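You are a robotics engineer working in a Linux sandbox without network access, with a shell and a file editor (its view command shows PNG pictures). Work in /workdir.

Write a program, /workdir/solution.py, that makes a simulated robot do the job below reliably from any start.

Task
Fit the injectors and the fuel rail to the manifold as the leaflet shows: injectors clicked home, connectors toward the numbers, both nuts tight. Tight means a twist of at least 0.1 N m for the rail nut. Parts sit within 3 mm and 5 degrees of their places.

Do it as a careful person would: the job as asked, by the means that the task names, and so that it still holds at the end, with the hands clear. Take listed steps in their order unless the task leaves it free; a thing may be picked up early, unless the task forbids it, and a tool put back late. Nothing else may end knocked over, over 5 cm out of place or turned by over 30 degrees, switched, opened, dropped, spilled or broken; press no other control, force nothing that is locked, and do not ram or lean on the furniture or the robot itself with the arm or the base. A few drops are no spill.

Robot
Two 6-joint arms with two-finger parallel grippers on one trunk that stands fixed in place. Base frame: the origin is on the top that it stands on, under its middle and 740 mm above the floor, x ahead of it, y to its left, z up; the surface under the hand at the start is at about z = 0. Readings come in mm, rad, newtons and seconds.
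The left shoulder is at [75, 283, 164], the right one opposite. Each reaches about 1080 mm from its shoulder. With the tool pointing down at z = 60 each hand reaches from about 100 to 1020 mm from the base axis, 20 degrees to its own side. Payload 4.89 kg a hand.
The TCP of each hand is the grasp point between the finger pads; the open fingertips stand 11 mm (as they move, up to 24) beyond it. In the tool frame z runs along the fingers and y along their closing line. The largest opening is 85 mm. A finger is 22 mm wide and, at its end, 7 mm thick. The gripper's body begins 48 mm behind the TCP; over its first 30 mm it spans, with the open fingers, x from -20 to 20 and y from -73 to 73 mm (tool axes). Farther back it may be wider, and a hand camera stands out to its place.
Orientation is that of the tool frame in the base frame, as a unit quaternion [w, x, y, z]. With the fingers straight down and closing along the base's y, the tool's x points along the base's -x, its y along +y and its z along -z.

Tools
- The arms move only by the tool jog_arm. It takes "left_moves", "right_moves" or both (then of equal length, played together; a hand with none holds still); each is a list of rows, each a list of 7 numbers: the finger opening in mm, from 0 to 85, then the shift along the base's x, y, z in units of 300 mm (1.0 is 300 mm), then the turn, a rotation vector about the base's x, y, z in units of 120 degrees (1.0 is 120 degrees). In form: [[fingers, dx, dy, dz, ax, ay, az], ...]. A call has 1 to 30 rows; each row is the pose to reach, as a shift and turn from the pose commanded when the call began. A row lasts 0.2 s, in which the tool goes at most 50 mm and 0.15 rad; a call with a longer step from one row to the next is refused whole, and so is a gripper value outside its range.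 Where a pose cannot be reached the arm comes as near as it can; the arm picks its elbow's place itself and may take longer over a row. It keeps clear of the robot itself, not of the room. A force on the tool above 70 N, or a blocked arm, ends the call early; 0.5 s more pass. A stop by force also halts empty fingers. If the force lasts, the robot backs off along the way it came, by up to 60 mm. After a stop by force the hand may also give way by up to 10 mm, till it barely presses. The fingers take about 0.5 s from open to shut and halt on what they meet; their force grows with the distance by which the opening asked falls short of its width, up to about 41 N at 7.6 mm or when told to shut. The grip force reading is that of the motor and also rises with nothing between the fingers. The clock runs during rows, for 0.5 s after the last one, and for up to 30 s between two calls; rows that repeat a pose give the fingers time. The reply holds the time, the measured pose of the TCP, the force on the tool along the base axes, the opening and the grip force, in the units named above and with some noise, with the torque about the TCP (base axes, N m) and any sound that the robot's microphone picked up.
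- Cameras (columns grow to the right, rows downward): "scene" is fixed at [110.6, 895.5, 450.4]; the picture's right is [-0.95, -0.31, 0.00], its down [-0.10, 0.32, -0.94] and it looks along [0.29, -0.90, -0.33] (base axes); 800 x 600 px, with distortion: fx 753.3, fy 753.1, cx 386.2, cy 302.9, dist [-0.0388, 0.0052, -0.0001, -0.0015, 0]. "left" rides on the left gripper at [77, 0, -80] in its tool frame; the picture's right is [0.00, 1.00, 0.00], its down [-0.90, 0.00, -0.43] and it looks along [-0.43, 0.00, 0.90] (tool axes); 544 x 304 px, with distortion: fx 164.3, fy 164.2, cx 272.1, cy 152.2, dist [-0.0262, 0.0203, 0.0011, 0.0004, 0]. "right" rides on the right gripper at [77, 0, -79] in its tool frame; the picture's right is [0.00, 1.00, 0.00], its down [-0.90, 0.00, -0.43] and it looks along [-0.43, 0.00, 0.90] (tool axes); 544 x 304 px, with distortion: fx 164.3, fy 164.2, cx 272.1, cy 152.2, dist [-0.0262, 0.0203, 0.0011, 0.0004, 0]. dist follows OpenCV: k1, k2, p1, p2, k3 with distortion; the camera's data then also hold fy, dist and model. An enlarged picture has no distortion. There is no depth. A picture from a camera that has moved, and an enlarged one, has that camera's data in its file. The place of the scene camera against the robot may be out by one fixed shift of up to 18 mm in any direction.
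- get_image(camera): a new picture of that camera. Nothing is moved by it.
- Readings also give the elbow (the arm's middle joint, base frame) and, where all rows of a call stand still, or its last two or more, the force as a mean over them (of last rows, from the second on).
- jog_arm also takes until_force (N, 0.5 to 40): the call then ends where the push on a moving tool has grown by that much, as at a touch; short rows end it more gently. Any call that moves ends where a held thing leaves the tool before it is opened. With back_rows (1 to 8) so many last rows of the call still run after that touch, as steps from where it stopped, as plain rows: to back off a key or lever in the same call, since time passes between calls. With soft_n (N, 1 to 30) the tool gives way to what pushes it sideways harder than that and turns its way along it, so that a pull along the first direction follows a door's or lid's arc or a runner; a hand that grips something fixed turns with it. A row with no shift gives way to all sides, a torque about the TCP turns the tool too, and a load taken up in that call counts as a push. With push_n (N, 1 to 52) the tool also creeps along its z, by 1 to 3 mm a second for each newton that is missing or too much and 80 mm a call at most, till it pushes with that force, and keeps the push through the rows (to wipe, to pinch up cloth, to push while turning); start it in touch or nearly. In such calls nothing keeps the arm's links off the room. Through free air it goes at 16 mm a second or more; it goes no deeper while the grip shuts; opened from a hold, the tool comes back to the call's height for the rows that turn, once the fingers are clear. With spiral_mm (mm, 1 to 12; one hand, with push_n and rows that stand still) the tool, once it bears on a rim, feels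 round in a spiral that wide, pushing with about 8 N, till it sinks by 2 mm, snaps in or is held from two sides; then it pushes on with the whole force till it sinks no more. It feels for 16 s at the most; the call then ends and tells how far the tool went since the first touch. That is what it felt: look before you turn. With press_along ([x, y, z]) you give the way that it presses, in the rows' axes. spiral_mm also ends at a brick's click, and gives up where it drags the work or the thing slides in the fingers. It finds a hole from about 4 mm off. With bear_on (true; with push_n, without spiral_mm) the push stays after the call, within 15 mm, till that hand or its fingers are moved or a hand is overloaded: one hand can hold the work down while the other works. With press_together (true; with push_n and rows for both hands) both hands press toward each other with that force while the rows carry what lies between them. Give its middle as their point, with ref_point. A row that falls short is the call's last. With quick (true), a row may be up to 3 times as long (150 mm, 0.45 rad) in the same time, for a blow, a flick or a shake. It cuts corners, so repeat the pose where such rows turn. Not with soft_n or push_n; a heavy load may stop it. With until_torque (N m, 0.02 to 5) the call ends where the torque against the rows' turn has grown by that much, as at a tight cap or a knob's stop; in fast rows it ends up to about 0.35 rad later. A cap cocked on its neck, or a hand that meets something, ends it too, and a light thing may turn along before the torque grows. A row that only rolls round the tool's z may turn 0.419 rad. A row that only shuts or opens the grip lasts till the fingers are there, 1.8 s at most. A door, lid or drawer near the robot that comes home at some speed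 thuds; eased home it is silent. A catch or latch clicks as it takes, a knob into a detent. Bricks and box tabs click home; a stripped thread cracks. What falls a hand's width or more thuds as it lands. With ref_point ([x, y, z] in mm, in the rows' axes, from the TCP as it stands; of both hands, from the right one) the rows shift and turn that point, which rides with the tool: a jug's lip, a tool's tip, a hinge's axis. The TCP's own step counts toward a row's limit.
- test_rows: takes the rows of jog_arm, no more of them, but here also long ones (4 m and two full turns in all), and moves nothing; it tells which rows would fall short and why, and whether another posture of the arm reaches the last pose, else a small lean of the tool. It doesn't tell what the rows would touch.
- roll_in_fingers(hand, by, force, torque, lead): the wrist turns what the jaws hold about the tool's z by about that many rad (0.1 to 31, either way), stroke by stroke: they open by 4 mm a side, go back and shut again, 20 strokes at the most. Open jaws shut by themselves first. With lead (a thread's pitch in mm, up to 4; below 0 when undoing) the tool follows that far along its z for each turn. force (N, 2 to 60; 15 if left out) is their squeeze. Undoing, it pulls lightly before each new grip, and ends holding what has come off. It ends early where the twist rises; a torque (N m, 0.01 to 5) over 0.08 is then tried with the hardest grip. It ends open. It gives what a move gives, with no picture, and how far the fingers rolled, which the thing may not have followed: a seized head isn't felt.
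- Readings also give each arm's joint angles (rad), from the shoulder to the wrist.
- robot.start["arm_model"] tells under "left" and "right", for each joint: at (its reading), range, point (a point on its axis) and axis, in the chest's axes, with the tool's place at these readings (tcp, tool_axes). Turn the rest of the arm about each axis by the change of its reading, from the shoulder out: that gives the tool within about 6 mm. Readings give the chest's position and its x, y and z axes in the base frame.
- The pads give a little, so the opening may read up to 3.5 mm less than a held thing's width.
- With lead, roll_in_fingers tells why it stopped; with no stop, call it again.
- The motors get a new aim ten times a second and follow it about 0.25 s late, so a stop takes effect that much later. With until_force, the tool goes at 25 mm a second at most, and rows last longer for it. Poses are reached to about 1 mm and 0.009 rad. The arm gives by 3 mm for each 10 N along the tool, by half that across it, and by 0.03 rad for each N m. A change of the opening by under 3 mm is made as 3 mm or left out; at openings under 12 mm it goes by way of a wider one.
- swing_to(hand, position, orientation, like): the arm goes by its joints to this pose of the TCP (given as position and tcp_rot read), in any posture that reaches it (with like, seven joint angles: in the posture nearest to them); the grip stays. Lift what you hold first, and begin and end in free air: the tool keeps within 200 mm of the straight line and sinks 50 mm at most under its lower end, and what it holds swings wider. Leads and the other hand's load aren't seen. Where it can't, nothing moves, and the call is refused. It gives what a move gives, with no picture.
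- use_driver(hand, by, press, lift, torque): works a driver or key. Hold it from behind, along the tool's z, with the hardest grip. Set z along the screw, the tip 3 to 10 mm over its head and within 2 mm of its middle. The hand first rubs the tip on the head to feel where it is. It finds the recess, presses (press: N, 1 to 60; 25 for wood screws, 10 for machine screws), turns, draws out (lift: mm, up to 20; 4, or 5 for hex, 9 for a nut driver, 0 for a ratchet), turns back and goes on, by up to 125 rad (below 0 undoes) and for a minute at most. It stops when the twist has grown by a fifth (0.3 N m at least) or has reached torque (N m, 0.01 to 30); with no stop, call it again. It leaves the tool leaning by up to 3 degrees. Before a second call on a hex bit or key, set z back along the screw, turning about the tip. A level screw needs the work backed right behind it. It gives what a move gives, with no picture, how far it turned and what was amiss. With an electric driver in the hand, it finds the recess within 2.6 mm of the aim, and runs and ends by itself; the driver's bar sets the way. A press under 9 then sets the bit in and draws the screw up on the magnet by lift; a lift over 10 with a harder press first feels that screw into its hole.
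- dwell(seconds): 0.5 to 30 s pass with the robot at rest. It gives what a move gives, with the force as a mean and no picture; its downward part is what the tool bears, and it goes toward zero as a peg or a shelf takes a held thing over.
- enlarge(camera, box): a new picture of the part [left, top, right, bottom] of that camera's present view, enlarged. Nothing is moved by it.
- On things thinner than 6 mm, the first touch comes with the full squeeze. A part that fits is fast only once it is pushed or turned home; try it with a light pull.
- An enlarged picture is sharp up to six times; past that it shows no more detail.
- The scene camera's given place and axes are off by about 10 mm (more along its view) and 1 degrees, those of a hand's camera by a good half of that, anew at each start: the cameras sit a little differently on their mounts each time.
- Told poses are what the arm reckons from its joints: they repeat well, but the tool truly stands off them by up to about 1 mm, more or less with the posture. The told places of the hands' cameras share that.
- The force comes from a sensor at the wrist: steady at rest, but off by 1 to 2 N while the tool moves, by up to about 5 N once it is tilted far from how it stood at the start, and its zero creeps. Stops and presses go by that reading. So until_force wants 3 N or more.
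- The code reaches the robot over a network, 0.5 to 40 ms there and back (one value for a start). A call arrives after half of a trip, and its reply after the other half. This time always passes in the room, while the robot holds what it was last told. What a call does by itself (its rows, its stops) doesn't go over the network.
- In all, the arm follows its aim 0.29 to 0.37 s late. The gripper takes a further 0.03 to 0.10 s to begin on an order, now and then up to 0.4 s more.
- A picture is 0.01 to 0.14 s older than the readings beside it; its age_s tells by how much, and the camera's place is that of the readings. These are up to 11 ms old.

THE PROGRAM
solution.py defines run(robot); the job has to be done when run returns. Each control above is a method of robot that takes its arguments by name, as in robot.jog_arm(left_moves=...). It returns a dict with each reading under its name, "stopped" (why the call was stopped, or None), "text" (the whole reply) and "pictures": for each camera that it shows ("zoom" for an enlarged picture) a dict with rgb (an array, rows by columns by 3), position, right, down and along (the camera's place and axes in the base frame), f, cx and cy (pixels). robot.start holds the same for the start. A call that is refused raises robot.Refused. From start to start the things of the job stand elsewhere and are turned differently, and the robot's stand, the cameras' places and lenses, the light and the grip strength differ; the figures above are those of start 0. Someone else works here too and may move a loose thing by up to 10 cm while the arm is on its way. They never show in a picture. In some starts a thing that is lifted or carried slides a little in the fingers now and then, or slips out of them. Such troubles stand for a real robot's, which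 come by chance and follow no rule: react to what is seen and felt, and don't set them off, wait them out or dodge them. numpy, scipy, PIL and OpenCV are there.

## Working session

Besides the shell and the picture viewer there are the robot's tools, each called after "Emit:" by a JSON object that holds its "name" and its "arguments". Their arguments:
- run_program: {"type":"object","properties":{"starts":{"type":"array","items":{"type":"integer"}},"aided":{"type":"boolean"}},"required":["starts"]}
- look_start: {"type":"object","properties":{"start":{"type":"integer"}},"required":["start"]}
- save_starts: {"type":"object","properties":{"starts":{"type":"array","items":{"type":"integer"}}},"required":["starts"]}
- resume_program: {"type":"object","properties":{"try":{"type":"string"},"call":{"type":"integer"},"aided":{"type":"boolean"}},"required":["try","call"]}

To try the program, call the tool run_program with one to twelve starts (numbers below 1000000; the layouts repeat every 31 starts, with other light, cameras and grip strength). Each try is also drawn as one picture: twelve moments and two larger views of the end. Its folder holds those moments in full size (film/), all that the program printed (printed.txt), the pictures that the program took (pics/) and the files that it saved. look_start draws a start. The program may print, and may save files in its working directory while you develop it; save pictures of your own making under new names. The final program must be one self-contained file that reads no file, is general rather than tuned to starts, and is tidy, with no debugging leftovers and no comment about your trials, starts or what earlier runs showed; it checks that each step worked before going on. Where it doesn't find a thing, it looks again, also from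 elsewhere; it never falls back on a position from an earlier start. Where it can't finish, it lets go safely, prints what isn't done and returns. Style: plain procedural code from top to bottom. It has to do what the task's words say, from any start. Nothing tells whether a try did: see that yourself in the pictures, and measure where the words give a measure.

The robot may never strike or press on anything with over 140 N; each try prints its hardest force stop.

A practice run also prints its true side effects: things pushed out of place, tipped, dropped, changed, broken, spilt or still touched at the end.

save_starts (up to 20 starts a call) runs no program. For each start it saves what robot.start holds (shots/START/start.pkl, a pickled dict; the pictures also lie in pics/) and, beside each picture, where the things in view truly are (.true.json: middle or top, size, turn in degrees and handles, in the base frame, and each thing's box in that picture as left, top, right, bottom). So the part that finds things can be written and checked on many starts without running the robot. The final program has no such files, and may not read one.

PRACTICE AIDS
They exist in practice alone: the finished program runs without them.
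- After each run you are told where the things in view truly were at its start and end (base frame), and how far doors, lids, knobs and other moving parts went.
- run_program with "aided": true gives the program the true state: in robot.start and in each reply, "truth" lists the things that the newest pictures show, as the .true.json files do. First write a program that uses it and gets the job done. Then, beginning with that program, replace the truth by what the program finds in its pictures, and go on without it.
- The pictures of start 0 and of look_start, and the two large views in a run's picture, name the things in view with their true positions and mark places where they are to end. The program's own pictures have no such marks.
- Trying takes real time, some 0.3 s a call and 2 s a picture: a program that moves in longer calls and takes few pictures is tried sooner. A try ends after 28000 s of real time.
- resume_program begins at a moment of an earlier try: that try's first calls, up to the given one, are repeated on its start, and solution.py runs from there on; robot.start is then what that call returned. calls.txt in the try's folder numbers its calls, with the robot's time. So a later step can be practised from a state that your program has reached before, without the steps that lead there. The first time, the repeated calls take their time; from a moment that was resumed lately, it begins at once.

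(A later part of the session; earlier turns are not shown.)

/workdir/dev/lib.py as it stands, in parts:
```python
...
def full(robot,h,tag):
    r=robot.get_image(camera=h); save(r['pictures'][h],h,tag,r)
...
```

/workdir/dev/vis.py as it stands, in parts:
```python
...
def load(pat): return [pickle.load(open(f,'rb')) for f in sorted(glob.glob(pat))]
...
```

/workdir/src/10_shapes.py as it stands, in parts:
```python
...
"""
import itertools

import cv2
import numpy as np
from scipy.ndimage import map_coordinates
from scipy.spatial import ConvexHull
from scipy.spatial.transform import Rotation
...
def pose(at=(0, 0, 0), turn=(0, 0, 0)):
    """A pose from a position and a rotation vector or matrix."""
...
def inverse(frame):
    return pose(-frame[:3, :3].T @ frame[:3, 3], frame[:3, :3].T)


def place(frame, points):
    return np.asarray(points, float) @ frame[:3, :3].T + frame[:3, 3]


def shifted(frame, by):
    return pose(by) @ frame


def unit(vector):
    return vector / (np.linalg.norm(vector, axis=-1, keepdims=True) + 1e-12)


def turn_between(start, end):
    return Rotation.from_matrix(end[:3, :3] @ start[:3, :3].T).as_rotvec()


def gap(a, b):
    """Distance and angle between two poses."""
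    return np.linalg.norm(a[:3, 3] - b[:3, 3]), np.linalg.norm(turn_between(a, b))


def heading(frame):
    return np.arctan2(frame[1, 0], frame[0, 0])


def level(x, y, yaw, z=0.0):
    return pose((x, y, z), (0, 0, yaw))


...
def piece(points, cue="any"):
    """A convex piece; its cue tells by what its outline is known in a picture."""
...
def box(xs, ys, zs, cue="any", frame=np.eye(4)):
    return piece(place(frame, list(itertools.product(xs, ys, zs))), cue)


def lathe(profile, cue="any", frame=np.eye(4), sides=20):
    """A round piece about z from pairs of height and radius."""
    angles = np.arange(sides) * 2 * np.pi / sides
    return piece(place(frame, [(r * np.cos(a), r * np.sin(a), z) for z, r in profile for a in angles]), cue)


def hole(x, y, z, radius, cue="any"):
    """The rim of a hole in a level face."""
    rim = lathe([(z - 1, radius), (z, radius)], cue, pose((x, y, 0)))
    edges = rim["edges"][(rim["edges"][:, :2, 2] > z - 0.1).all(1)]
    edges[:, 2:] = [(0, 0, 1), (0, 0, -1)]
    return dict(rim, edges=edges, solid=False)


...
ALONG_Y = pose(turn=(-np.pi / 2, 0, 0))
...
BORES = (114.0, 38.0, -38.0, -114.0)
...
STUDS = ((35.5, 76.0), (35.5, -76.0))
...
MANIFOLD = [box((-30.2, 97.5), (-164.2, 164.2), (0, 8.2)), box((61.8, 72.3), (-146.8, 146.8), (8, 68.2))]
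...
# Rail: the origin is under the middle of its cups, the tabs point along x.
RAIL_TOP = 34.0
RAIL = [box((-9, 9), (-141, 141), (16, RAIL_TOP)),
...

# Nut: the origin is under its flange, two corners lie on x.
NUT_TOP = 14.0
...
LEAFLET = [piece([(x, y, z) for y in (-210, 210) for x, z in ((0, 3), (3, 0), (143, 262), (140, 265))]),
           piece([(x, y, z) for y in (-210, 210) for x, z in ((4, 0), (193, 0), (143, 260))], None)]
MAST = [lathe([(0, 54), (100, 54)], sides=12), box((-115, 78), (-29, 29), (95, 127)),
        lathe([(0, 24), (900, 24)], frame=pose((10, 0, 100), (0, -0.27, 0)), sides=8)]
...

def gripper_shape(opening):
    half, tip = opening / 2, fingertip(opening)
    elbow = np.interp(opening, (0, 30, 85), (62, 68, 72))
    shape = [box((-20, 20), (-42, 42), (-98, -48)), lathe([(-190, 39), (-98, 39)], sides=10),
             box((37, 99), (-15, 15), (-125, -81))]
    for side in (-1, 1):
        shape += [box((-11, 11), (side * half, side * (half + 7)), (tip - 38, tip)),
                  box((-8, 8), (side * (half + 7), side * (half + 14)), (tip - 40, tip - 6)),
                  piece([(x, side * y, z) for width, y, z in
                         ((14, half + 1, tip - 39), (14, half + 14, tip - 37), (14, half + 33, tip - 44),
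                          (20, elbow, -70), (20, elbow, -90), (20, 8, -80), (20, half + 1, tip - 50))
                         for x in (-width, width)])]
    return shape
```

View /workdir/pics/a.png

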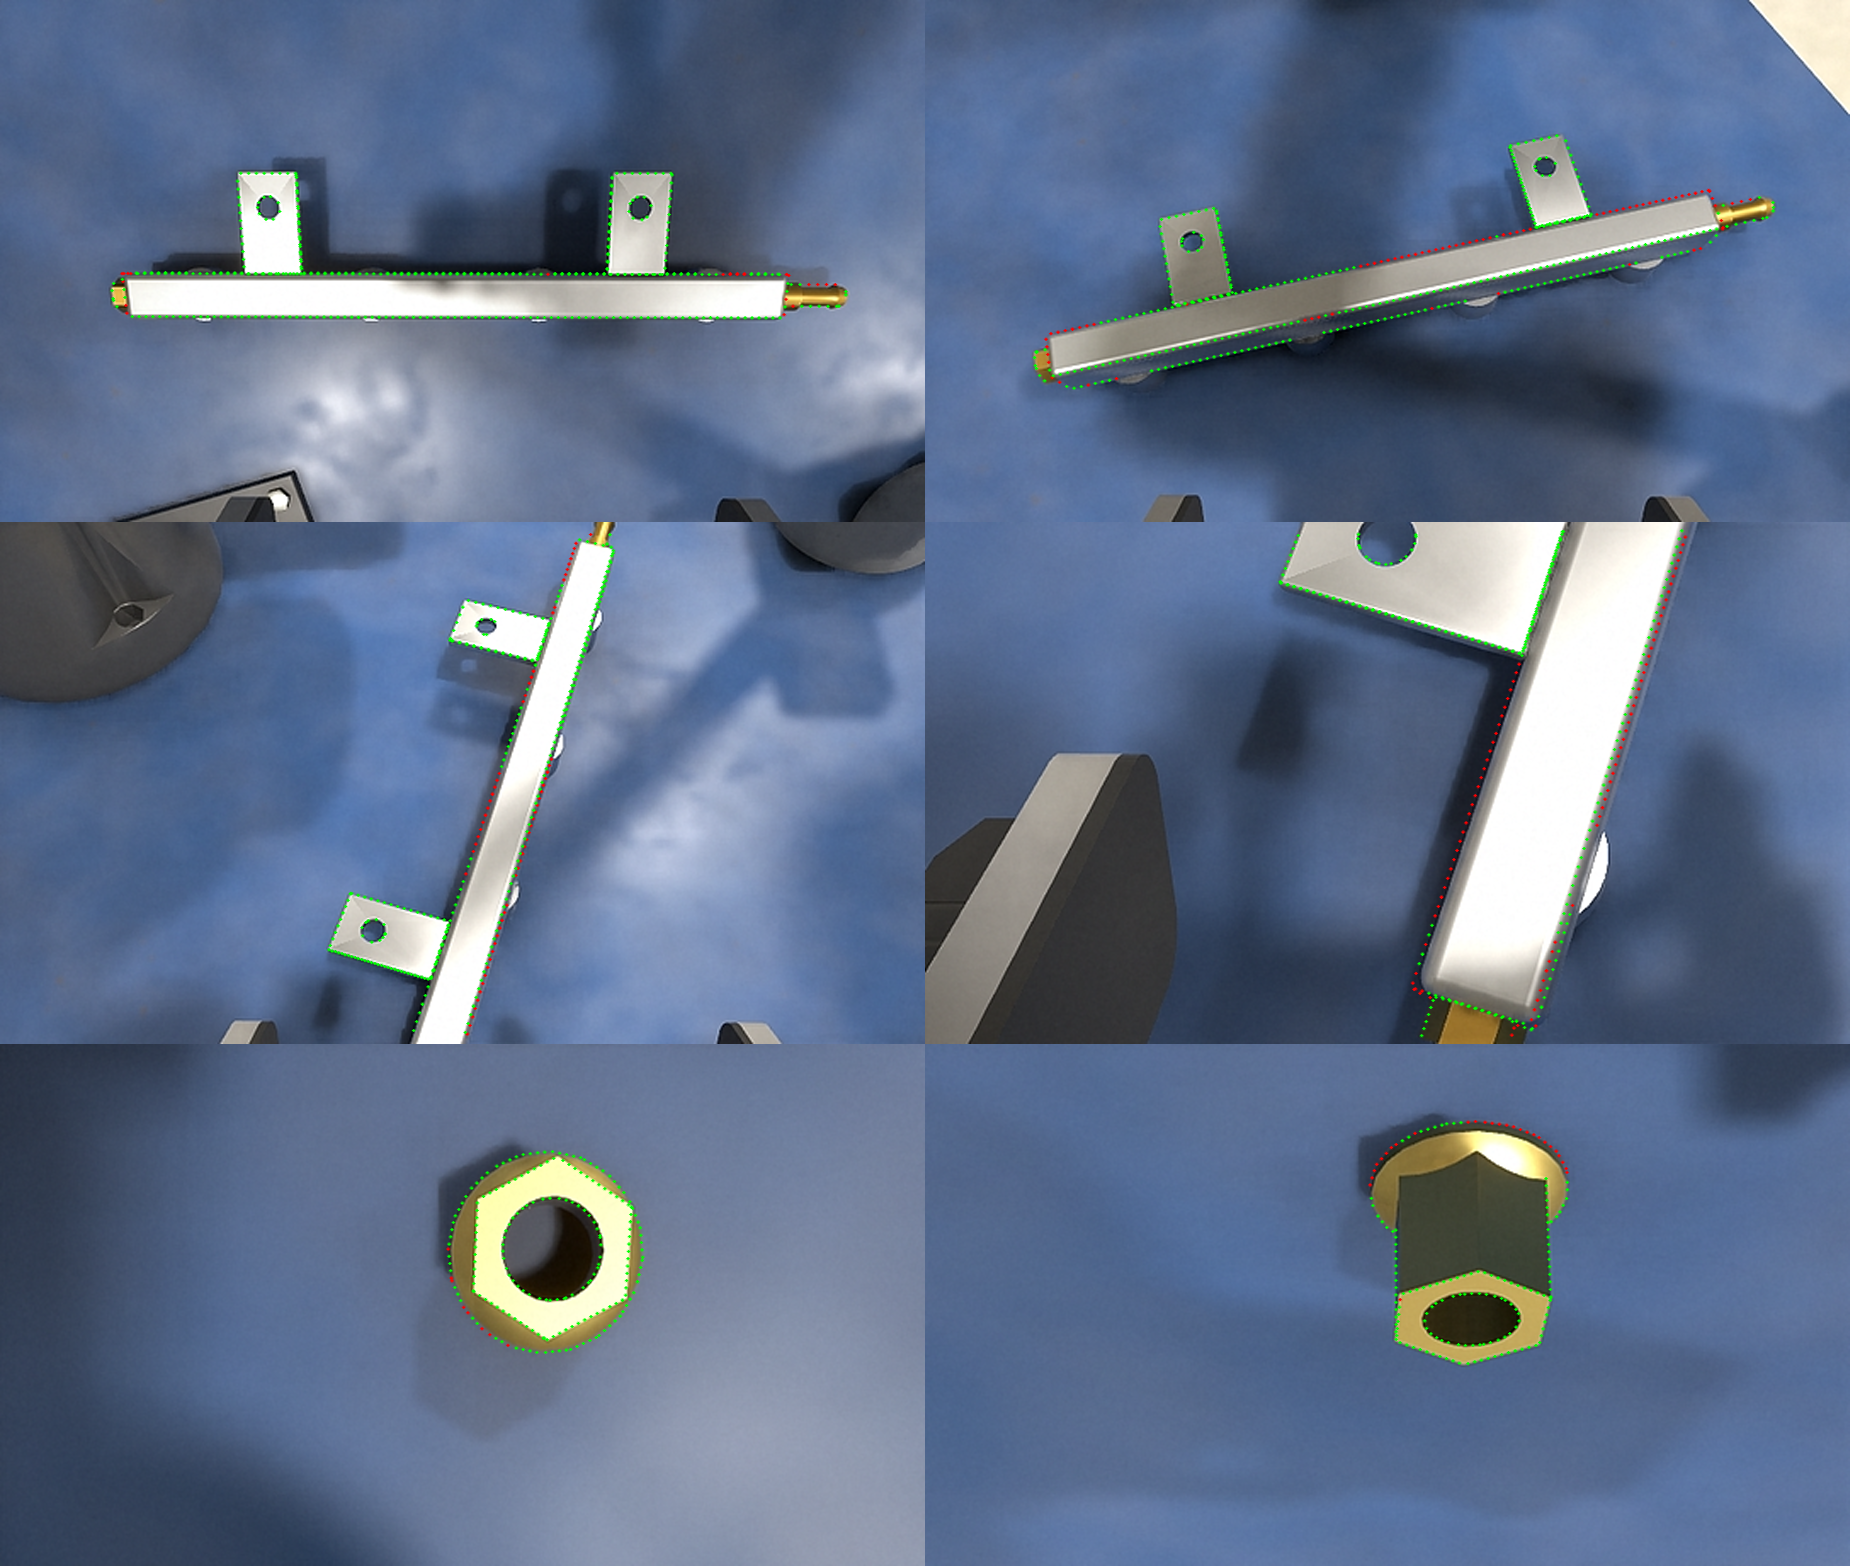

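```bash
cd /workdir; python3 - <<'E'
s=open('src/10_shapes.py').read()
a=s.index("RAIL_TOP = 34.0"); b=s.index("# Nut: the origin")
s=s[:a]+'''RAIL_TOP = 33.2
RAIL = [piece([(side * x, y, z) for side in (-1, 1) for y in (-140, 140)
               for x, z in ((7.8, 15), (9, 16.2), (9, 31.8), (7.8, 33))]),
        lathe([(-167.5, 4.4), (-140, 4.4)], "brass", shifted(ALONG_Y, (0, 0, 24)), 10),
        lathe([(140, 6.4), (146.6, 6.4)], "brass", shifted(ALONG_Y, (0, 0, 24)), 10)]
for y in BORES:
    RAIL.append(lathe([(0, 11.5), (15, 11.5)], None, pose((0, y, 0)), 12))
for x, y in STUDS:
    RAIL += [box((8, 48.8), (y - 12, y + 12), (30.5, RAIL_TOP)), hole(x, y, RAIL_TOP, 4.6)]

'''+s[b:]
s=s.replace("import itertools\n","import functools\nimport itertools\n").replace("import cv2\nimport numpy as np\n","import cv2\nimport numpy as np\nfrom scipy import fft\n")
s=s.replace("def gripper_shape(opening):","@functools.lru_cache(None)\ndef gripper_shape(opening):")
s+='''def cloud(shape, spacing=9.0):
    """Points along the edges of a shape."""
    points = [np.linspace(start, end, int(np.linalg.norm(end - start) / spacing) + 2)
              for part in shape if part["solid"] for start, end, _, _ in part["edges"]]
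    points = np.concatenate(points)
    corners = np.concatenate([part["points"] for part in shape if part["solid"] and len(part["points"]) < 30] + [points[:1]])
    return np.vstack([corners, points[np.unique((points / spacing * 1.5).round(), axis=0, return_index=True)[1]]])


@functools.lru_cache(None)
def gripper_cloud(opening):
    return cloud(gripper_shape(opening))


def distance_to(shape, frame, points, beyond=60.0):
    """How far points are from a shape at the least; exact enough only where that is less than beyond."""
    parts = [part for part in shape if part["solid"]]
    corners = np.concatenate([part["points"] for part in parts])
    local = place(inverse(frame), points)
    result = np.maximum(corners.min(0) - local, local - corners.max(0)).max(-1)
    near = result < beyond
    if near.any():
        planes = np.concatenate([part["planes"] for part in parts]).astype(np.float32)
        firsts = np.cumsum([0] + [len(part["planes"]) for part in parts[:-1]])
        outside = planes[:, :3] @ local[near].T.astype(np.float32) + planes[:, 3:]
        result[near] = np.min([block.max(0) for block in np.split(outside, firsts[1:])], 0)
    return result


'''
open('src/10_shapes.py','w').write(s)
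E
cat > src/30_arms.py <<'E'
# ---------------------------------------------------------------- the arms and what is around them

HANDS = ("left", "right")
OTHER = {"left": "right", "right": "left"}
# The left arm is the mirror image of the right one.
MIRROR = {"left": np.array([1.0, -1.0, 1.0]), "right": np.ones(3)}
SHOULDER = np.array([60.0, -420.0, 164.0])
UPPER_ARM, FOREARM, SIDESTEP, WRIST, HAND = 425.0, 392.0, 134.0, 100.0, 242.0
LOWEST = np.array([-2.9, -1.6, 0.2, -1.1, 0.25, -2.99])
HIGHEST = np.array([2.9, 1.9, 2.82, 4.7, 2.89, 2.99])
DOWNWARD = np.diag([-1.0, 1.0, -1.0])
DOWN = np.array([0.0, 0.0, -1.0])
UP = -DOWN

reading = {}    # the robot's newest readings
aims = {}       # the pose that each hand was last told
openings = {}   # the opening that each hand was last told
world = {}      # name: (shape, pose) of everything that stands or lies on the table
held = {}       # hand: (shape, pose in the tool frame)


class Trouble(Exception):
    """A step did not work."""


def tool_pose(hand):
    w, x, y, z = reading[hand + "_tcp_rot"]
    return pose(reading[hand + "_position"], Rotation.from_quat([x, y, z, w]).as_matrix())


def joints_of(hand):
    return np.delete(reading[hand + "_joint angles"], 2)


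def width_of(hand):
    return int(np.clip(round(reading[hand + "_opening"]), 0, 85))


def forward(hand, joints):
    """For rows of joint angles: the tool poses, and the links as centres and radii of balls."""
    q = np.atleast_2d(joints).T
    ahead = np.stack([np.cos(q[0]), np.sin(q[0]), 0 * q[0]], 1)
    side = np.cross(UP, ahead)
    pitch = q[1] + q[2] - q[3]
    turn = Rotation.from_euler("ZYX", np.stack([q[0], pitch, np.pi / 2 - q[4]], 1))
    axes = (turn * Rotation.from_rotvec(np.outer(q[5], DOWN))).as_matrix() @ DOWNWARD
    link, tool_z = turn.apply([1, 0, 0]), axes[:, :, 2]
    hub = SHOULDER + 0 * ahead
    root = hub + 138 * side
    elbow = root + UPPER_ARM * (np.sin(q[1])[:, None] * ahead + np.outer(np.cos(q[1]), UP))
    wrist1 = elbow - 131 * side + FOREARM * (np.sin(q[1] + q[2])[:, None] * ahead + np.outer(np.cos(q[1] + q[2]), UP))
    wrist2 = wrist1 + 127 * side
    wrist3 = wrist2 + WRIST * link
    limbs = [(hub - 160 * UP, hub - 160 * UP, 77, 1), (hub - 110 * UP, hub + 15 * UP, 62, 5), (hub, root + 20 * side, 62, 5),
             (root, elbow, 53, 13), (elbow + 20 * side, elbow - 125 * side, 61, 5), (elbow - 131 * side, wrist1, 43, 13),
             (wrist1 - 22 * side, wrist2, 44, 6), (wrist2 - 22 * link, wrist3, 44, 5),
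             (wrist3 - 22 * tool_z, wrist3 + 50 * tool_z, 43, 3)]
    centres = np.concatenate([np.linspace(start, end, count, axis=1) for start, end, _, count in limbs], 1)
    tools = np.tile(np.eye(4), (len(ahead), 1, 1))
    tools[:, :3, :3] = axes * np.outer(MIRROR[hand], MIRROR[hand])
    tools[:, :3, 3] = (wrist3 + HAND * tool_z) * MIRROR[hand]
    return tools, centres * MIRROR[hand], np.repeat([limb[2] for limb in limbs], [limb[3] for limb in limbs])


# The balls of forward() by the part of the arm.
COLUMN, UPPER, LOWER, MOVING, WRISTS = slice(0, 6), slice(0, 24), slice(29, 44), slice(11, None), slice(42, None)


def solve(hand, tools):
    """Joint angles for tool poses, in the arm's present kind of posture; a row of nan where there are none."""
    tools = np.reshape(tools, (-1, 4, 4))
    axes = tools[:, :3, :3] * np.outer(MIRROR[hand], MIRROR[hand])
    wrist = tools[:, :3, 3] * MIRROR[hand] - HAND * axes[:, :, 2] - SHOULDER
    with np.errstate(invalid="ignore"):
        reach = np.sqrt(wrist[:, 0] ** 2 + wrist[:, 1] ** 2 - SIDESTEP ** 2)
        swing = np.arctan2(wrist[:, 1], wrist[:, 0]) - np.arctan2(SIDESTEP, reach)
        rest = Rotation.from_rotvec(np.outer(np.nan_to_num(swing), DOWN)).as_matrix() @ axes @ DOWNWARD
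        pitch = np.arctan2(rest[:, 0, 2], rest[:, 2, 2])
        ahead, up = reach - WRIST * np.cos(pitch), wrist[:, 2] + WRIST * np.sin(pitch)
        elbow = np.arccos((ahead ** 2 + up ** 2 - UPPER_ARM ** 2 - FOREARM ** 2) / (2 * UPPER_ARM * FOREARM))
        lean = np.arctan2(ahead, up) - np.arctan2(FOREARM * np.sin(elbow), UPPER_ARM + FOREARM * np.cos(elbow))
        joints = np.stack([swing, lean, elbow, lean + elbow - pitch, np.arccos(-rest[:, 1, 2].clip(-1, 1) * -1),
                           -np.arctan2(rest[:, 1, 0], rest[:, 1, 1])], 1)
        joints[:, 4] = np.pi - joints[:, 4]
        joints = (joints - LOWEST) % (2 * np.pi) + LOWEST
        joints[~(joints <= HIGHEST).all(1)] = np.nan
    return joints


def ball_gaps(points, radii, centres, sizes):
    """For each row of points, its least distance from a row of balls."""
    squares = (points ** 2).sum(-1)[:, :, None] + (centres ** 2).sum(-1)[:, None] - 2 * points @ np.swapaxes(centres, 1, 2)
    return (np.sqrt(np.maximum(squares, 0)) - np.reshape(radii, (-1, 1)) - sizes).min((1, 2))


def clearance(hand, joints, opening, skip=(), other=None, loads=None):
    """For rows of joint angles, the least room between the arm with its load and everything else.

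    other gives the joints and the opening of the other arm, loads what the hands hold; both as now if left out.
    """
    loads = held if loads is None else loads
    tools, centres, radii = forward(hand, joints)
    local = gripper_cloud(opening)
    margins = np.clip(-local[:, 2] / 20, 0, 5)
    if hand in loads:
        carried = place(loads[hand][1], cloud(loads[hand][0]))
        local, margins = np.vstack([local, carried]), np.append(margins, np.zeros(len(carried)))
    tips = local @ np.swapaxes(tools[:, :3, :3], 1, 2) + tools[:, None, :3, 3]
    points = np.concatenate([centres[:, MOVING], tips], 1)
    sizes = np.append(radii[MOVING] + 4, margins)
    other_joints, other_opening = other or (joints_of(OTHER[hand]), width_of(OTHER[hand]))
    other_tools, other_centres, _ = forward(OTHER[hand], other_joints)
    things = [thing for name, thing in world.items() if name not in skip]
    things.append((gripper_shape(other_opening), other_tools[0]))
    if OTHER[hand] in loads:
        things.append((loads[OTHER[hand]][0], other_tools[0] @ loads[OTHER[hand]][1]))
    room = [(points[..., 2] - sizes).min(1), (840 - abs(points[..., 1]) - sizes).min(1),
            (points[..., 0] + 450 - sizes).min(1)]
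    room += [(distance_to(shape, frame, points, sizes + 20) - sizes).min(1) for shape, frame in things]
    room += [ball_gaps(points, sizes, other_centres, radii) - 5,
             ball_gaps(tips, margins, centres[:, UPPER], radii[UPPER]) - 5,
             ball_gaps(tips, margins, centres[:, LOWER], radii[LOWER]),
             ball_gaps(centres[:, WRISTS], radii[WRISTS], centres[:, UPPER], radii[UPPER]) - 5]
    return np.minimum(np.min(room, 0), 20.0)


def between(hand, start, end, step=18.0):
    """Joint angles from start to end, so that no part of the arm goes much over a step at a time."""
    rough = np.linspace(start, end, 6)
    tools, centres, _ = forward(hand, rough)
    spots = np.concatenate([centres, tools[:, None, :3, 3]], 1)
    spin = abs(end[5] - start[5]) * (170 if hand in held and held[hand][0] is RAIL else 100)
    length = np.linalg.norm(np.diff(spots, axis=0), axis=2).max(1).sum() + spin
    return np.linspace(start, end, int(length / step) + 2)


def route(hand, goal, opening):
    """A clear way through joint space from where the arm is, as a list of corners; None if there is none."""
    start = joints_of(hand)
    ends = np.array([start, goal])
    end_spots = forward(hand, ends)[0][:, :3, 3]
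    end_room = clearance(hand, ends, opening)

    def is_clear(a, b):
        way = between(hand, a, b)
        for part in (way[2::5], np.delete(way, np.s_[2::5], 0)):
            if len(part):
                away = np.linalg.norm(forward(hand, part)[0][:, None, :3, 3] - end_spots, axis=2)
                need = np.minimum((end_room - 1.5 + 0.15 * away).min(1), 15)
                if (clearance(hand, part, opening) < need).any():
                    return False
        return True

    if is_clear(start, goal):
        return [start, goal]
    chance = np.random.default_rng(0)
    trees = [[[start]], [[goal]]]
    for attempt in range(160):
        own, far = trees[attempt % 2], trees[1 - attempt % 2]
        if attempt < 8:
            branch = own[-1]
            corner = solve(hand, shifted(forward(hand, branch[-1])[0][0], UP * 70))[0]
        else:
            branch = own[chance.integers(len(own))]
            corner = branch[-1] + (far[0][0] - branch[-1]) * chance.uniform(0, 0.7, 6) + chance.normal(0, 0.1 + attempt / 400, 6)
            corner = corner.clip(LOWEST, HIGHEST)
        if np.isnan(corner).any() or clearance(hand, corner, opening)[0] < 15 or not is_clear(branch[-1], corner):
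            continue
        own.append(branch + [corner])
        for meeting in sorted(far, key=lambda way: np.linalg.norm(way[-1] - corner))[:3]:
            if is_clear(corner, meeting[-1]):
                way = own[-1] + meeting[::-1]
                return way if attempt % 2 == 0 else way[::-1]
    return None


# ---------------------------------------------------------------- moving


def note(reply):
    reading.update({key: value for key, value in reply.items() if key != "pictures"})
    return reply


def jog(robot, hand, poses, opening=None, **options):
    """One call through these tool poses; the opening stays as it was told unless one is given."""
    if opening is not None:
        openings[hand] = opening
    rows = [[float(value) for value in (openings[hand], *(goal[:3, 3] - aims[hand][:3, 3]) / 300,
                                        *turn_between(aims[hand], goal) / np.radians(120))] for goal in poses]
    reply = note(robot.jog_arm(**{hand + "_moves": rows}, **options))
    reached = tool_pose(hand)
    far, turned = gap(reached, poses[-1])
    if reply["stopped"] or far > 2 or turned > 0.025 or "push_n" in options:
        aims[hand] = reached
    else:
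        aims[hand] = blend(poses[-1], reached, 0.2)
    return reply


def blend(start, end, share):
    return pose(start[:3, 3] + share * (end[:3, 3] - start[:3, 3]),
                pose(turn=share * turn_between(start, end))[:3, :3] @ start[:3, :3])


def line(start, end, step=20.0):
    far, turned = gap(start, end)
    count = int(max(far / step, turned / 0.1)) + 1
    return [blend(start, end, (k + 1) / count) for k in range(count)]


def follow(robot, hand, poses, opening=None, **options):
    """Goes through poses in as many calls as they need; raises Trouble where the hand doesn't get there."""
    while poses:
        count = 1
        while count < min(len(poses), 30) and gap(aims[hand], poses[count])[1] < 2.5:
            count += 1
        reply = jog(robot, hand, poses[:count], opening, **options)
        far, turned = gap(tool_pose(hand), poses[count - 1])
        if reply["stopped"] or far > 5 or turned > 0.05:
            raise Trouble(f"the {hand} hand stopped short: {reply['stopped']}")
        poses = poses[count:]


def straight(robot, hand, goal, opening=None, step=20.0, **options):
    follow(robot, hand, line(aims[hand], goal, step), opening, **options)


def travel(robot, hand, goal, opening=None):
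    """Takes the hand to a pose by a clear way."""
    joints = solve(hand, goal)[0]
    if opening is not None and hand not in held:
        width = max(opening, width_of(hand))
    else:
        width = width_of(hand)
    corners = None if np.isnan(joints).any() else route(hand, joints, int(width))
    if corners is None:
        raise Trouble(f"no clear way for the {hand} arm")
    way = np.concatenate([between(hand, a, b, 6.0) for a, b in zip(corners, corners[1:])])
    tools = forward(hand, way)[0]
    tools[0], tools[-1] = aims[hand], goal
    poses, last = [], 0
    for k in range(1, len(way)):
        far, turned = gap(tools[last], tools[k])
        if k - 1 > last and (far > 46 or turned > 0.14 or abs(way[k] - way[last]).max() > 0.2):
            last = k - 1
            poses.append(tools[last])
    follow(robot, hand, poses + [goal], opening)


def set_fingers(robot, hand, opening):
    return jog(robot, hand, [aims[hand]] * 2, opening)


def parked(hand, swing=-0.7):
    """A compact posture above the table's side."""
    return np.array([swing, -0.35, 1.5, 1.15, np.pi / 2, 0.0])


def park(robot, hand, swing=-0.7):
    joints = parked(hand, swing)
    if abs(joints_of(hand) - joints).max() > 0.05:
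        travel(robot, hand, forward(hand, joints)[0][0])


E
cat > dev/t3.py <<'E'
exec(open('/workdir/dev/off.py').read()); exec(open('src/30_arms.py').read())
import time
for f in sorted(glob.glob('runs/00[45]_start0/v*.pkl'))[::5]:
    z=pickle.load(open(f,'rb')); reading.update(z['read']); h=z['hand']
    T=forward(h,joints_of(h))[0][0]; print(h,np.round(gap(T,tool_pose(h)),4),(solve(h,tool_pose(h))[0]-joints_of(h)).round(3),clearance(h,joints_of(h),85))
world.update(manifold=(MANIFOLD,level(336,30,0)),mast=(MAST,np.eye(4)),leaflet=(LEAFLET,level(515,180,0)))
print(len(gripper_cloud(30)))
t=time.time(); way=between('right',joints_of('right'),parked('right')); print(len(way),clearance('right',way,85).round(1),time.time()-t)
E
python3 dev/t3.py
```

```text
left [0.1871 0.0003] [ 0.  0. -0.  0. -0.  0.] [20.]
left [0.4299 0.0007] [-0.     0.    -0.001  0.     0.     0.   ] [20.]
left [1.0797 0.0022] [ 0.     0.001  0.001 -0.    -0.001  0.   ] [20.]
left [0.8136 0.0022] [ 0.002  0.    -0.002 -0.001  0.003  0.002] [20.]
left [0.7423 0.0017] [0.001 0.001 0.001 0.    0.    0.   ] [20.]
right [0.5835 0.0013] [nan nan nan nan nan nan] [20.]
right [0.0408 0.0014] [-0.     0.001 -0.001 -0.001  0.     0.001] [20.]
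right [0.587  0.0006] [ 0.001  0.001 -0.    -0.    -0.     0.002] [20.]
left [0.4612 0.0016] [-0.001  0.002 -0.    -0.003  0.001 -0.003] [20.]
right [0.4389 0.0012] [ 0.001 -0.     0.     0.    -0.001 -0.   ] [20.]
right [0.8954 0.003 ] [-0.    -0.001 -0.    -0.001  0.003 -0.   ] [20.]
714
39 [20. 20. 20. 20. 20. 20. 20. 20. 20. 20. 20. 20. 20. 20. 20. 20. 20. 20. 20. 20. 20. 20. 20. 20. 20. 20. 20. 20. 20. 20. 20. 20. 20. 20. 20. 20. 20. 20. 20.] 0.06246137619018555
```

```bash
cd /workdir; python3 - <<'E'
s=open('src/30_arms.py').read()
s=s.replace("np.arccos(-rest[:, 1, 2].clip(-1, 1) * -1),","np.arccos(-rest[:, 1, 2].clip(-1, 1)),").replace("        joints[:, 4] = np.pi - joints[:, 4]\n","")
s=s.replace("follow(robot, hand, poses + [goal], opening)","follow(robot, hand, poses + [goal, goal], opening)")
open('src/30_arms.py','w').write(s)
E
cat > src/40_look.py <<'E'
# ---------------------------------------------------------------- looking

lenses = {}     # hand: a whole view of its camera, with the camera's told place in the tool frame
# The ray of the hand camera that looks are aimed along passes well clear of the fingers.
SIGHT = pose(turn=(0, -0.17, 0))


def camera_at(hand, tools):
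    return tools @ lenses[hand]["in tool"] @ mounts[hand]


def corners(shape, frame, margin=0.0):
    """Points that enclose a shape with a margin."""
    points = np.concatenate([part["points"] for part in shape])
    points = points[ConvexHull(points).vertices]
    return (place(frame, points)[:, None] + margin * np.vstack([np.eye(3), -np.eye(3)])).reshape(-1, 3)


def snap(robot, hand, points, skip=()):
    """An enlarged picture of these points from where the hand is. Things named in skip hide nothing."""
    size = lenses[hand]["size"]
    pixels = project(lenses[hand], points, camera_at(hand, tool_pose(hand))).clip(0, size)
    low, high = pixels.min(0), pixels.max(0)
    half = size / 2 * np.clip(((high - low) / size).max(), 1 / 6, 1)
    middle = np.clip((low + high) / 2, half, size - half)
    reply = robot.enlarge(camera=hand, box=[float(value) for value in (*(middle - half), *(middle + half))])
    cover = [(gripper_shape(width_of(side)), tool_pose(side)) for side in HANDS]
    cover += [thing for name, thing in world.items() if name not in skip and name != "unknown"]
    return make_view(reply["pictures"]["zoom"], hand, cover)


def slant(toward, angle):
    """A direction that leans from straight down by an angle, toward a heading."""
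    return np.array([np.sin(angle) * np.cos(toward), np.sin(angle) * np.sin(toward), -np.cos(angle)])


def ring(angle, count=8):
    return [slant(2 * np.pi * k / count, angle) for k in range(count)]


def vantages(hand, points, distance, directions, skip=(), yaws=np.arange(12) * np.pi / 6):
    """Tool poses that see the points along one of the directions: the handy ones with a free view first."""
    middle = (points.min(0) + points.max(0)) / 2
    camera = camera_at(hand, np.eye(4))[:3, 3]
    tools, costs = [], []
    for rank, direction in enumerate(directions):
        lean = np.cross(DOWN, direction)
        lean = pose(turn=unit(lean) * np.arccos(np.clip(DOWN @ direction, -1, 1)))
        for yaw in yaws:
            axes = (lean @ level(0, 0, yaw) @ pose(turn=DOWNWARD) @ inverse(SIGHT))[:3, :3]
            tools.append(pose(middle - direction * distance - axes @ camera, axes))
            costs.append(1.5 * np.linalg.norm(direction - directions[0]) if len(directions) > 1 and rank else 0.0)
    tools, joints = np.array(tools), solve(hand, tools)
    costs = np.array(costs) + 0.5 * np.linalg.norm((joints - joints_of(hand)) * (1.5, 1, 1, 0.7, 0.7, 0.5), axis=1)
    usable = np.flatnonzero(~np.isnan(costs))
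    usable = usable[np.argsort(costs[usable])][:48]
    if len(usable):
        usable = usable[clearance(hand, joints[usable], max(width_of(hand), 60)) >= 15]
    cover = [thing for name, thing in world.items() if name not in skip and name != "unknown"]
    other_tools, other_centres, radii = forward(OTHER[hand], joints_of(OTHER[hand]))
    cover.append((gripper_shape(width_of(OTHER[hand])), other_tools[0]))
    spots = points[:: max(1, len(points) // 24)]
    for k in usable:
        eye = camera_at(hand, tools[k])[:3, 3]
        balls = np.vstack([forward(hand, joints[k])[1][0], other_centres[0]]) - eye
        rays = spots - eye
        nearest = np.clip(rays @ balls.T / (rays * rays).sum(1, keepdims=True), 0, 1)[..., None] * rays[:, None]
        blocked = (np.linalg.norm(nearest - balls, axis=2) < np.tile(radii, 2)).any(1) | hidden(cover, eye, spots, 0)
        across = place(inverse(tools[k] @ pose(camera) @ SIGHT), spots)
        costs[k] += 5 * np.mean(blocked | (abs(across[:, 0] / across[:, 2]) > 0.5))
    return [tools[k] for k in usable[np.argsort(costs[usable])]]


def look(robot, hand, points, distance, directions, margin=0.0, skip=(), **choice):
    """Goes where the points are seen well and takes their picture."""
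    for tool in vantages(hand, points, distance, directions, skip, **choice)[:4]:
        try:
            travel(robot, hand, tool, None if hand in held else 60)
        except Trouble:
            continue
        return snap(robot, hand, (points[:, None] + margin * np.vstack([np.eye(3), -np.eye(3)])).reshape(-1, 3), skip)
    raise Trouble(f"the {hand} hand finds no place to look from")


# ---------------------------------------------------------------- finding things

TABLE = ((-50.0, 800.0), (-720.0, 720.0))
CELL = 3.0
ROUGH = np.array([30, 30, 30, 0.02, 0.02, 0.5])


def search(shape, view, heights, yaws, spread=ON_TABLE):
    """Finds a shape anywhere on the table by its level edges at these heights; gives its pose and the share seen."""
    xs, ys = (np.arange(low - 60, high + 60, CELL) for low, high in TABLE)
    size = [fft.next_fast_len(len(xs)), fft.next_fast_len(len(ys))]
    above = dict(view, told=pose((0, 0, 9000), np.diag([1, -1, -1])) @ inverse(mounts[view["hand"]]),
                 f=9000.0, centre=np.full(2, 500), size=np.full(2, 1000), cover=[])
    points, _, normals, _ = outline(shape, np.eye(4), above, CELL)
    layers = []
    for height in heights:
        pixels = project(view, np.stack([*np.meshgrid(xs, ys, indexing="ij"), np.full((len(xs), len(ys)), height)], -1))
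        flat = cv2.remap(view["maps"]["any"], pixels.astype(np.float32), None, cv2.INTER_LINEAR, borderMode=cv2.BORDER_REPLICATE)
        field = edge_field(flat, 1.0) * in_picture(view, pixels)[..., None]
        own = abs(points[:, 2] - height) < 5
        layers.append((fft.fft2(-field[..., 0] + 1j * field[..., 1], size).astype(np.complex64),
                       points[own, :2] @ (1, 1j), (normals[own] @ (1, -1j)) ** 2))
    peaks = []
    for yaw in yaws:
        total = 0
        for spectrum, spots, ways in layers:
            stencil, spots = np.zeros(size, np.complex64), spots * np.exp(1j * yaw) / CELL
            stencil[spots.real.round().astype(int), spots.imag.round().astype(int)] = ways * np.exp(2j * yaw)
            total = total + spectrum * fft.fft2(stencil).conj()
        score = fft.ifft2(total).real[:len(xs), :len(ys)]
        row, column = np.unravel_index(score.argmax(), score.shape)
        peaks.append((score.max(), xs[row], ys[column], yaw))
    peaks.sort(reverse=True)
    fits = [fit(shape, level(*peak[1:]), [view], spread, (4, 3, 2)) for peak in peaks[:5]]
    return max(fits, key=lambda found: found[1] * len(outline(shape, found[0], view)[0]))


def flatten(frame):
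    return level(frame[0, 3], frame[1, 3], heading(frame))


def patch(x, y, half_x, half_y):
    return np.array([(x + dx, y + dy, 0.0) for dx in np.linspace(-half_x, half_x, 4) for dy in np.linspace(-half_y, half_y, 5)])


def calibrate(robot, hand):
    """Finds how the hand's camera sits on its mount, and the manifold's pose, from several sides of the manifold."""
    manifold = world["manifold"][1]
    outward = np.pi / 2 if hand == "left" else -np.pi / 2
    views, seen = [], []
    for yaw, toward, angle, distance in ((0, 0, 0, 330), (0, 0, 0.45, 260), (0.8, outward + np.pi, 0.3, 300),
                                         (1.55, np.pi, 0.2, 330), (-0.8, np.pi, 0.35, 300), (-1.55, outward + np.pi, 0.3, 330)):
        directions = [slant(toward, angle), slant(toward, angle / 2)] + ring(0.3)
        view = look(robot, hand, corners(MANIFOLD, manifold), distance, directions, 15, ("manifold",),
                    yaws=heading(manifold) + yaw + np.array([0, 0.2, -0.2]))
        turns = (0,) if views else np.radians([-3, -1.5, 0, 1.5, 3])
        guesses = [slide(MANIFOLD, shifted(manifold, UP * rise), view, 28, turns) for rise in ((0,) if views else (-14, 0, 14))]
        found, share = max((fit(MANIFOLD, guess, [view], ROUGH) for guess in guesses), key=lambda result: result[1])
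        if share < 0.4:
            continue
        views.append(view)
        seen.append(place(inverse(camera_of(view)) @ found, corners(MANIFOLD[:1], np.eye(4))))

        def misses(values):
            mount, frame = pose(values[:3], values[3:6]), level(*values[6:])
            return np.concatenate([values[:6] / MOUNT_SPREAD] + [
                (place(one["told"] @ mount, points) - corners(MANIFOLD[:1], frame)).ravel() / 4 for one, points in zip(views, seen)])

        values = least_squares(misses, [0, 0, 0, 0, 0, 0, *manifold[:2, 3], heading(manifold)]).x
        mounts[hand], manifold = pose(values[:3], values[3:6]), level(*values[6:])
    if len(views) < 4:
        raise Trouble("the manifold isn't seen well enough")
    manifold, _ = fit(MANIFOLD, manifold, views, ON_TABLE, (4, 3, 2, 2), with_mount=True)
    world["manifold"] = (MANIFOLD, flatten(manifold))


def find_manifold(robot):
    for hand, y in (("left", 100), ("right", -100), ("left", 300), ("right", -300)):
        park(robot, OTHER[hand])
        view = look(robot, hand, patch(350, y, 170, 400), 520, [DOWN] + ring(0.25))
        found, share = search(MANIFOLD, view, (8, 52, 68), np.radians(np.arange(0, 360, 4)), ROUGH)
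        if share > 0.4:
            world["manifold"] = (MANIFOLD, flatten(found))
            return
    raise Trouble("the manifold isn't found")


def find_leaflet(robot):
    """The leaflet stands beyond the manifold and faces the robot."""
    for hand, y in (("left", 120), ("right", -50), ("left", 300)):
        park(robot, OTHER[hand])
        view = look(robot, hand, patch(600, y, 120, 420), 560, [slant(0, 0.3)] + ring(0.4))
        found, share = search(LEAFLET, view, (3, 265), np.radians(np.arange(-45, 46, 2)), ROUGH)
        if share > 0.5:
            world["leaflet"] = (LEAFLET, flatten(found))
            world.pop("unknown", None)
            return
    raise Trouble("the leaflet isn't found")


def wake(robot):
    """Takes the first readings and lifts both hands above everything."""
    note(robot.start)
    world.update(mast=(MAST, np.eye(4)), unknown=([box((100, 900), TABLE[1], (0, 280))], np.eye(4)))
    for hand in HANDS:
        aims[hand], openings[hand] = tool_pose(hand), 85
        lenses[hand] = make_view(robot.start["pictures"][hand], hand, [])
        lenses[hand]["in tool"] = inverse(tool_pose(hand)) @ lenses[hand]["told"]
    for hand in HANDS:
        if aims[hand][2, 3] < 350:
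            straight(robot, hand, shifted(aims[hand], UP * (350 - aims[hand][2, 3])), step=40)


E
sed -i 's/^from scipy.ndimage import map_coordinates/from scipy.ndimage import map_coordinates\nfrom scipy.optimize import least_squares/' src/10_shapes.py
cat > dev/debug.py <<'E'

# ======== development only
import pickle as _pk, time as _tm, traceback as _tb
np.set_printoptions(suppress=True, linewidth=200, precision=2)
_D = {'n': 0, 't0': _tm.time(), 'calls': 0, 'truth': None}
def six(T): return np.r_[T[:3,3].round(2),np.degrees(Rotation.from_matrix(T[:3,:3]).as_rotvec()).round(2)]
def log(*a): print(f"[c{_D['calls']} t{reading.get('t',0):.0f} r{_tm.time()-_D['t0']:.0f}]", *a, flush=True)
_NAMES = {id(v): k for k, v in list(globals().items()) if isinstance(v, list) and k.isupper()}
def _pack(things): return {k: (_NAMES.get(id(s), s), T) for k, (s, T) in things.items()}
def _unpack(things): return {k: (globals()[s] if isinstance(s, str) else s, T) for k, (s, T) in things.items()}
_make_view = make_view
def make_view(picture, hand, cover):
    v = _make_view(picture, hand, cover); v['picture'] = picture; _D['n'] += 1; v['n'] = _D['n']
    _pk.dump(dict(picture=picture, hand=hand, reading=dict(reading), mounts=dict(mounts), world=_pack(world), held=_pack(held), truth=_D['truth'], call=_D['calls'],
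                  who=[f.name for f in _tb.extract_stack()[-6:-1]]), open(f"v{_D['n']:03d}.pkl", 'wb'))
    return v
_fit = fit
def fit(shape, frame, views, *a, **k):
    T, s = _fit(shape, frame, views, *a, **k)
    rec = (_NAMES.get(id(shape), '?'), [v.get('n') for v in views], frame, T, s, dict(mounts), _tb.extract_stack()[-2].name)
    _pk.dump(rec, open('fits.pkl', 'ab'))
    return T, s
class _Spy:
    def __init__(self, robot): self._r = robot; self.start = robot.start; self.Refused = robot.Refused; _D['truth'] = robot.start.get('truth')
    def __getattr__(self, name):
        def call(**k):
            try: r = getattr(self._r, name)(**k)
            except self.Refused as e: log('REFUSED', name, e); raise
            _D['calls'] += 1
            if r.get('truth'): _D['truth'] = r['truth']
            opts = {a: b for a, b in k.items() if not a.endswith('_moves') and a not in ('box', 'camera')}
            extra = [l for l in r['text'].split('\n') if not l.startswith(('t:', 'left_', 'right_', 'chest')) and 'joints allow' not in l and 'of its own' not in l]
            if name != 'enlarge' and (opts or extra or r['stopped']):
                h = k.get('hand') or ('left' if 'left_moves' in k else 'right')
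                log('  ', name, h, opts, '|', r['stopped'], '|', extra, r.get(h+'_position'), 'F', r.get(h+'_ft_force'), 'M', r.get(h+'_moment'), 'op', r.get(h+'_opening'), r.get(h+'_grip_force'))
            return r
        return call
def checkpoint():
    _pk.dump(dict(mounts=dict(mounts), lenses={h: {k: v for k, v in l.items() if k not in ('maps', 'picture')} for h, l in lenses.items()}, world=_pack(world), held=_pack(held), aims=dict(aims), openings=dict(openings), calls=_D['calls'], extra={k: globals()[k] for k in ('done',) if k in globals()}), open(f"state{_D['calls']:04d}.pkl", 'wb'))
def restore(robot, path):
    s = _pk.load(open('/workdir/runs/' + path, 'rb')); note(robot.start)
    mounts.update(s['mounts']); lenses.update(s['lenses']); world.update(_unpack(s['world'])); held.update(_unpack(s['held'])); aims.update(s['aims']); openings.update(s['openings']); _D['calls'] = s['calls']
    for k, v in s.get('extra', {}).items(): globals()[k].update(v)
E
cat > dev/build.sh <<'E'
#!/bin/bash
# build.sh [extra files appended after the debug section]
cd /workdir; cat src/[0-9]*.py dev/debug.py "$@" > solution.py; python3 -c "import solution" && wc -l solution.py
E
chmod +x dev/build.sh
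cat > dev/x1.py <<'E'
def run(robot):
    robot=_Spy(robot)
    wake(robot); find_manifold(robot); log('manifold',six(world['manifold'][1]))
    find_leaflet(robot); log('leaflet',six(world['leaflet'][1]))
    for h in HANDS:
        park(robot,OTHER[h]); calibrate(robot,h); log(h,six(mounts[h]),six(world['manifold'][1]))
    for h,x,y in (('right',200,250),('right',450,300),('right',200,-100),('left',200,-250),('left',450,-250)):
        park(robot,OTHER[h],-1.5); look(robot,h,patch(x,y,170,270),430,[DOWN]+ring(0.25)+ring(0.5)); log('survey',h,x,y)
    checkpoint()
E
dev/build.sh dev/x1.py
```

```text
908 solution.py
```

Emit:
{"name": "run_program", "arguments": {"starts": [0], "aided": true}}

```text
start 0: the program ran to its end; ended at 76 s after 42 calls; force stops 0; side effects: none; picture: runs/006_start0/film.png
truly, at the start (base frame, mm): fuel rail middle [186.0, -211.0, 17.0], turned 163.0 degrees; orange injector middle [451.0, 99.0, 13.0], turned 21.0 degrees; orange injector middle [437.0, 299.0, 9.0], turned -36.0 degrees; orange injector middle [153.0, 325.0, 9.0], turned -148.0 degrees; orange injector middle [298.0, 72.0, 15.0], turned -169.0 degrees; rail nut middle [553.0, -346.0, 7.0], turned 148.0 degrees; rail nut middle [461.0, -59.0, 7.0], turned -126.0 degrees; fuel rail leaflet middle [612.0, 178.0, 133.0], turned -92.0 degrees
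truly, at the end (base frame, mm): fuel rail middle [186.0, -211.0, 17.0], turned 163.0 degrees; orange injector middle [451.0, 99.0, 13.0], turned 21.0 degrees; orange injector middle [437.0, 299.0, 9.0], turned -36.0 degrees; orange injector middle [153.0, 325.0, 9.0], turned -148.0 degrees; orange injector middle [298.0, 72.0, 15.0], turned -169.0 degrees; rail nut middle [553.0, -346.0, 7.0], turned 148.0 degrees; rail nut middle [461.0, -59.0, 7.0], turned -126.0 degrees
[c3 t5 r4] manifold [327.49  29.55   0.     0.     0.     0.02]
[c5 t8 r6] leaflet [508.99 181.2    0.     0.     0.    -2.69]
[c17 t26 r22] left [ 0.59  3.17 -3.66 -0.73  0.03  0.08] [336.19  30.6    0.     0.     0.    -0.12]
[c30 t50 r41] right [ -7.06   7.66 -13.98  -0.48   0.06  -0.21] [335.74  30.48   0.     0.     0.     0.07]
[c33 t57 r44] survey right 200 250
[c35 t59 r46] survey right 450 300
[c37 t62 r48] survey right 200 -100
[c40 t73 r54] survey left 200 -250
[c42 t76 r56] survey left 450 -250
```

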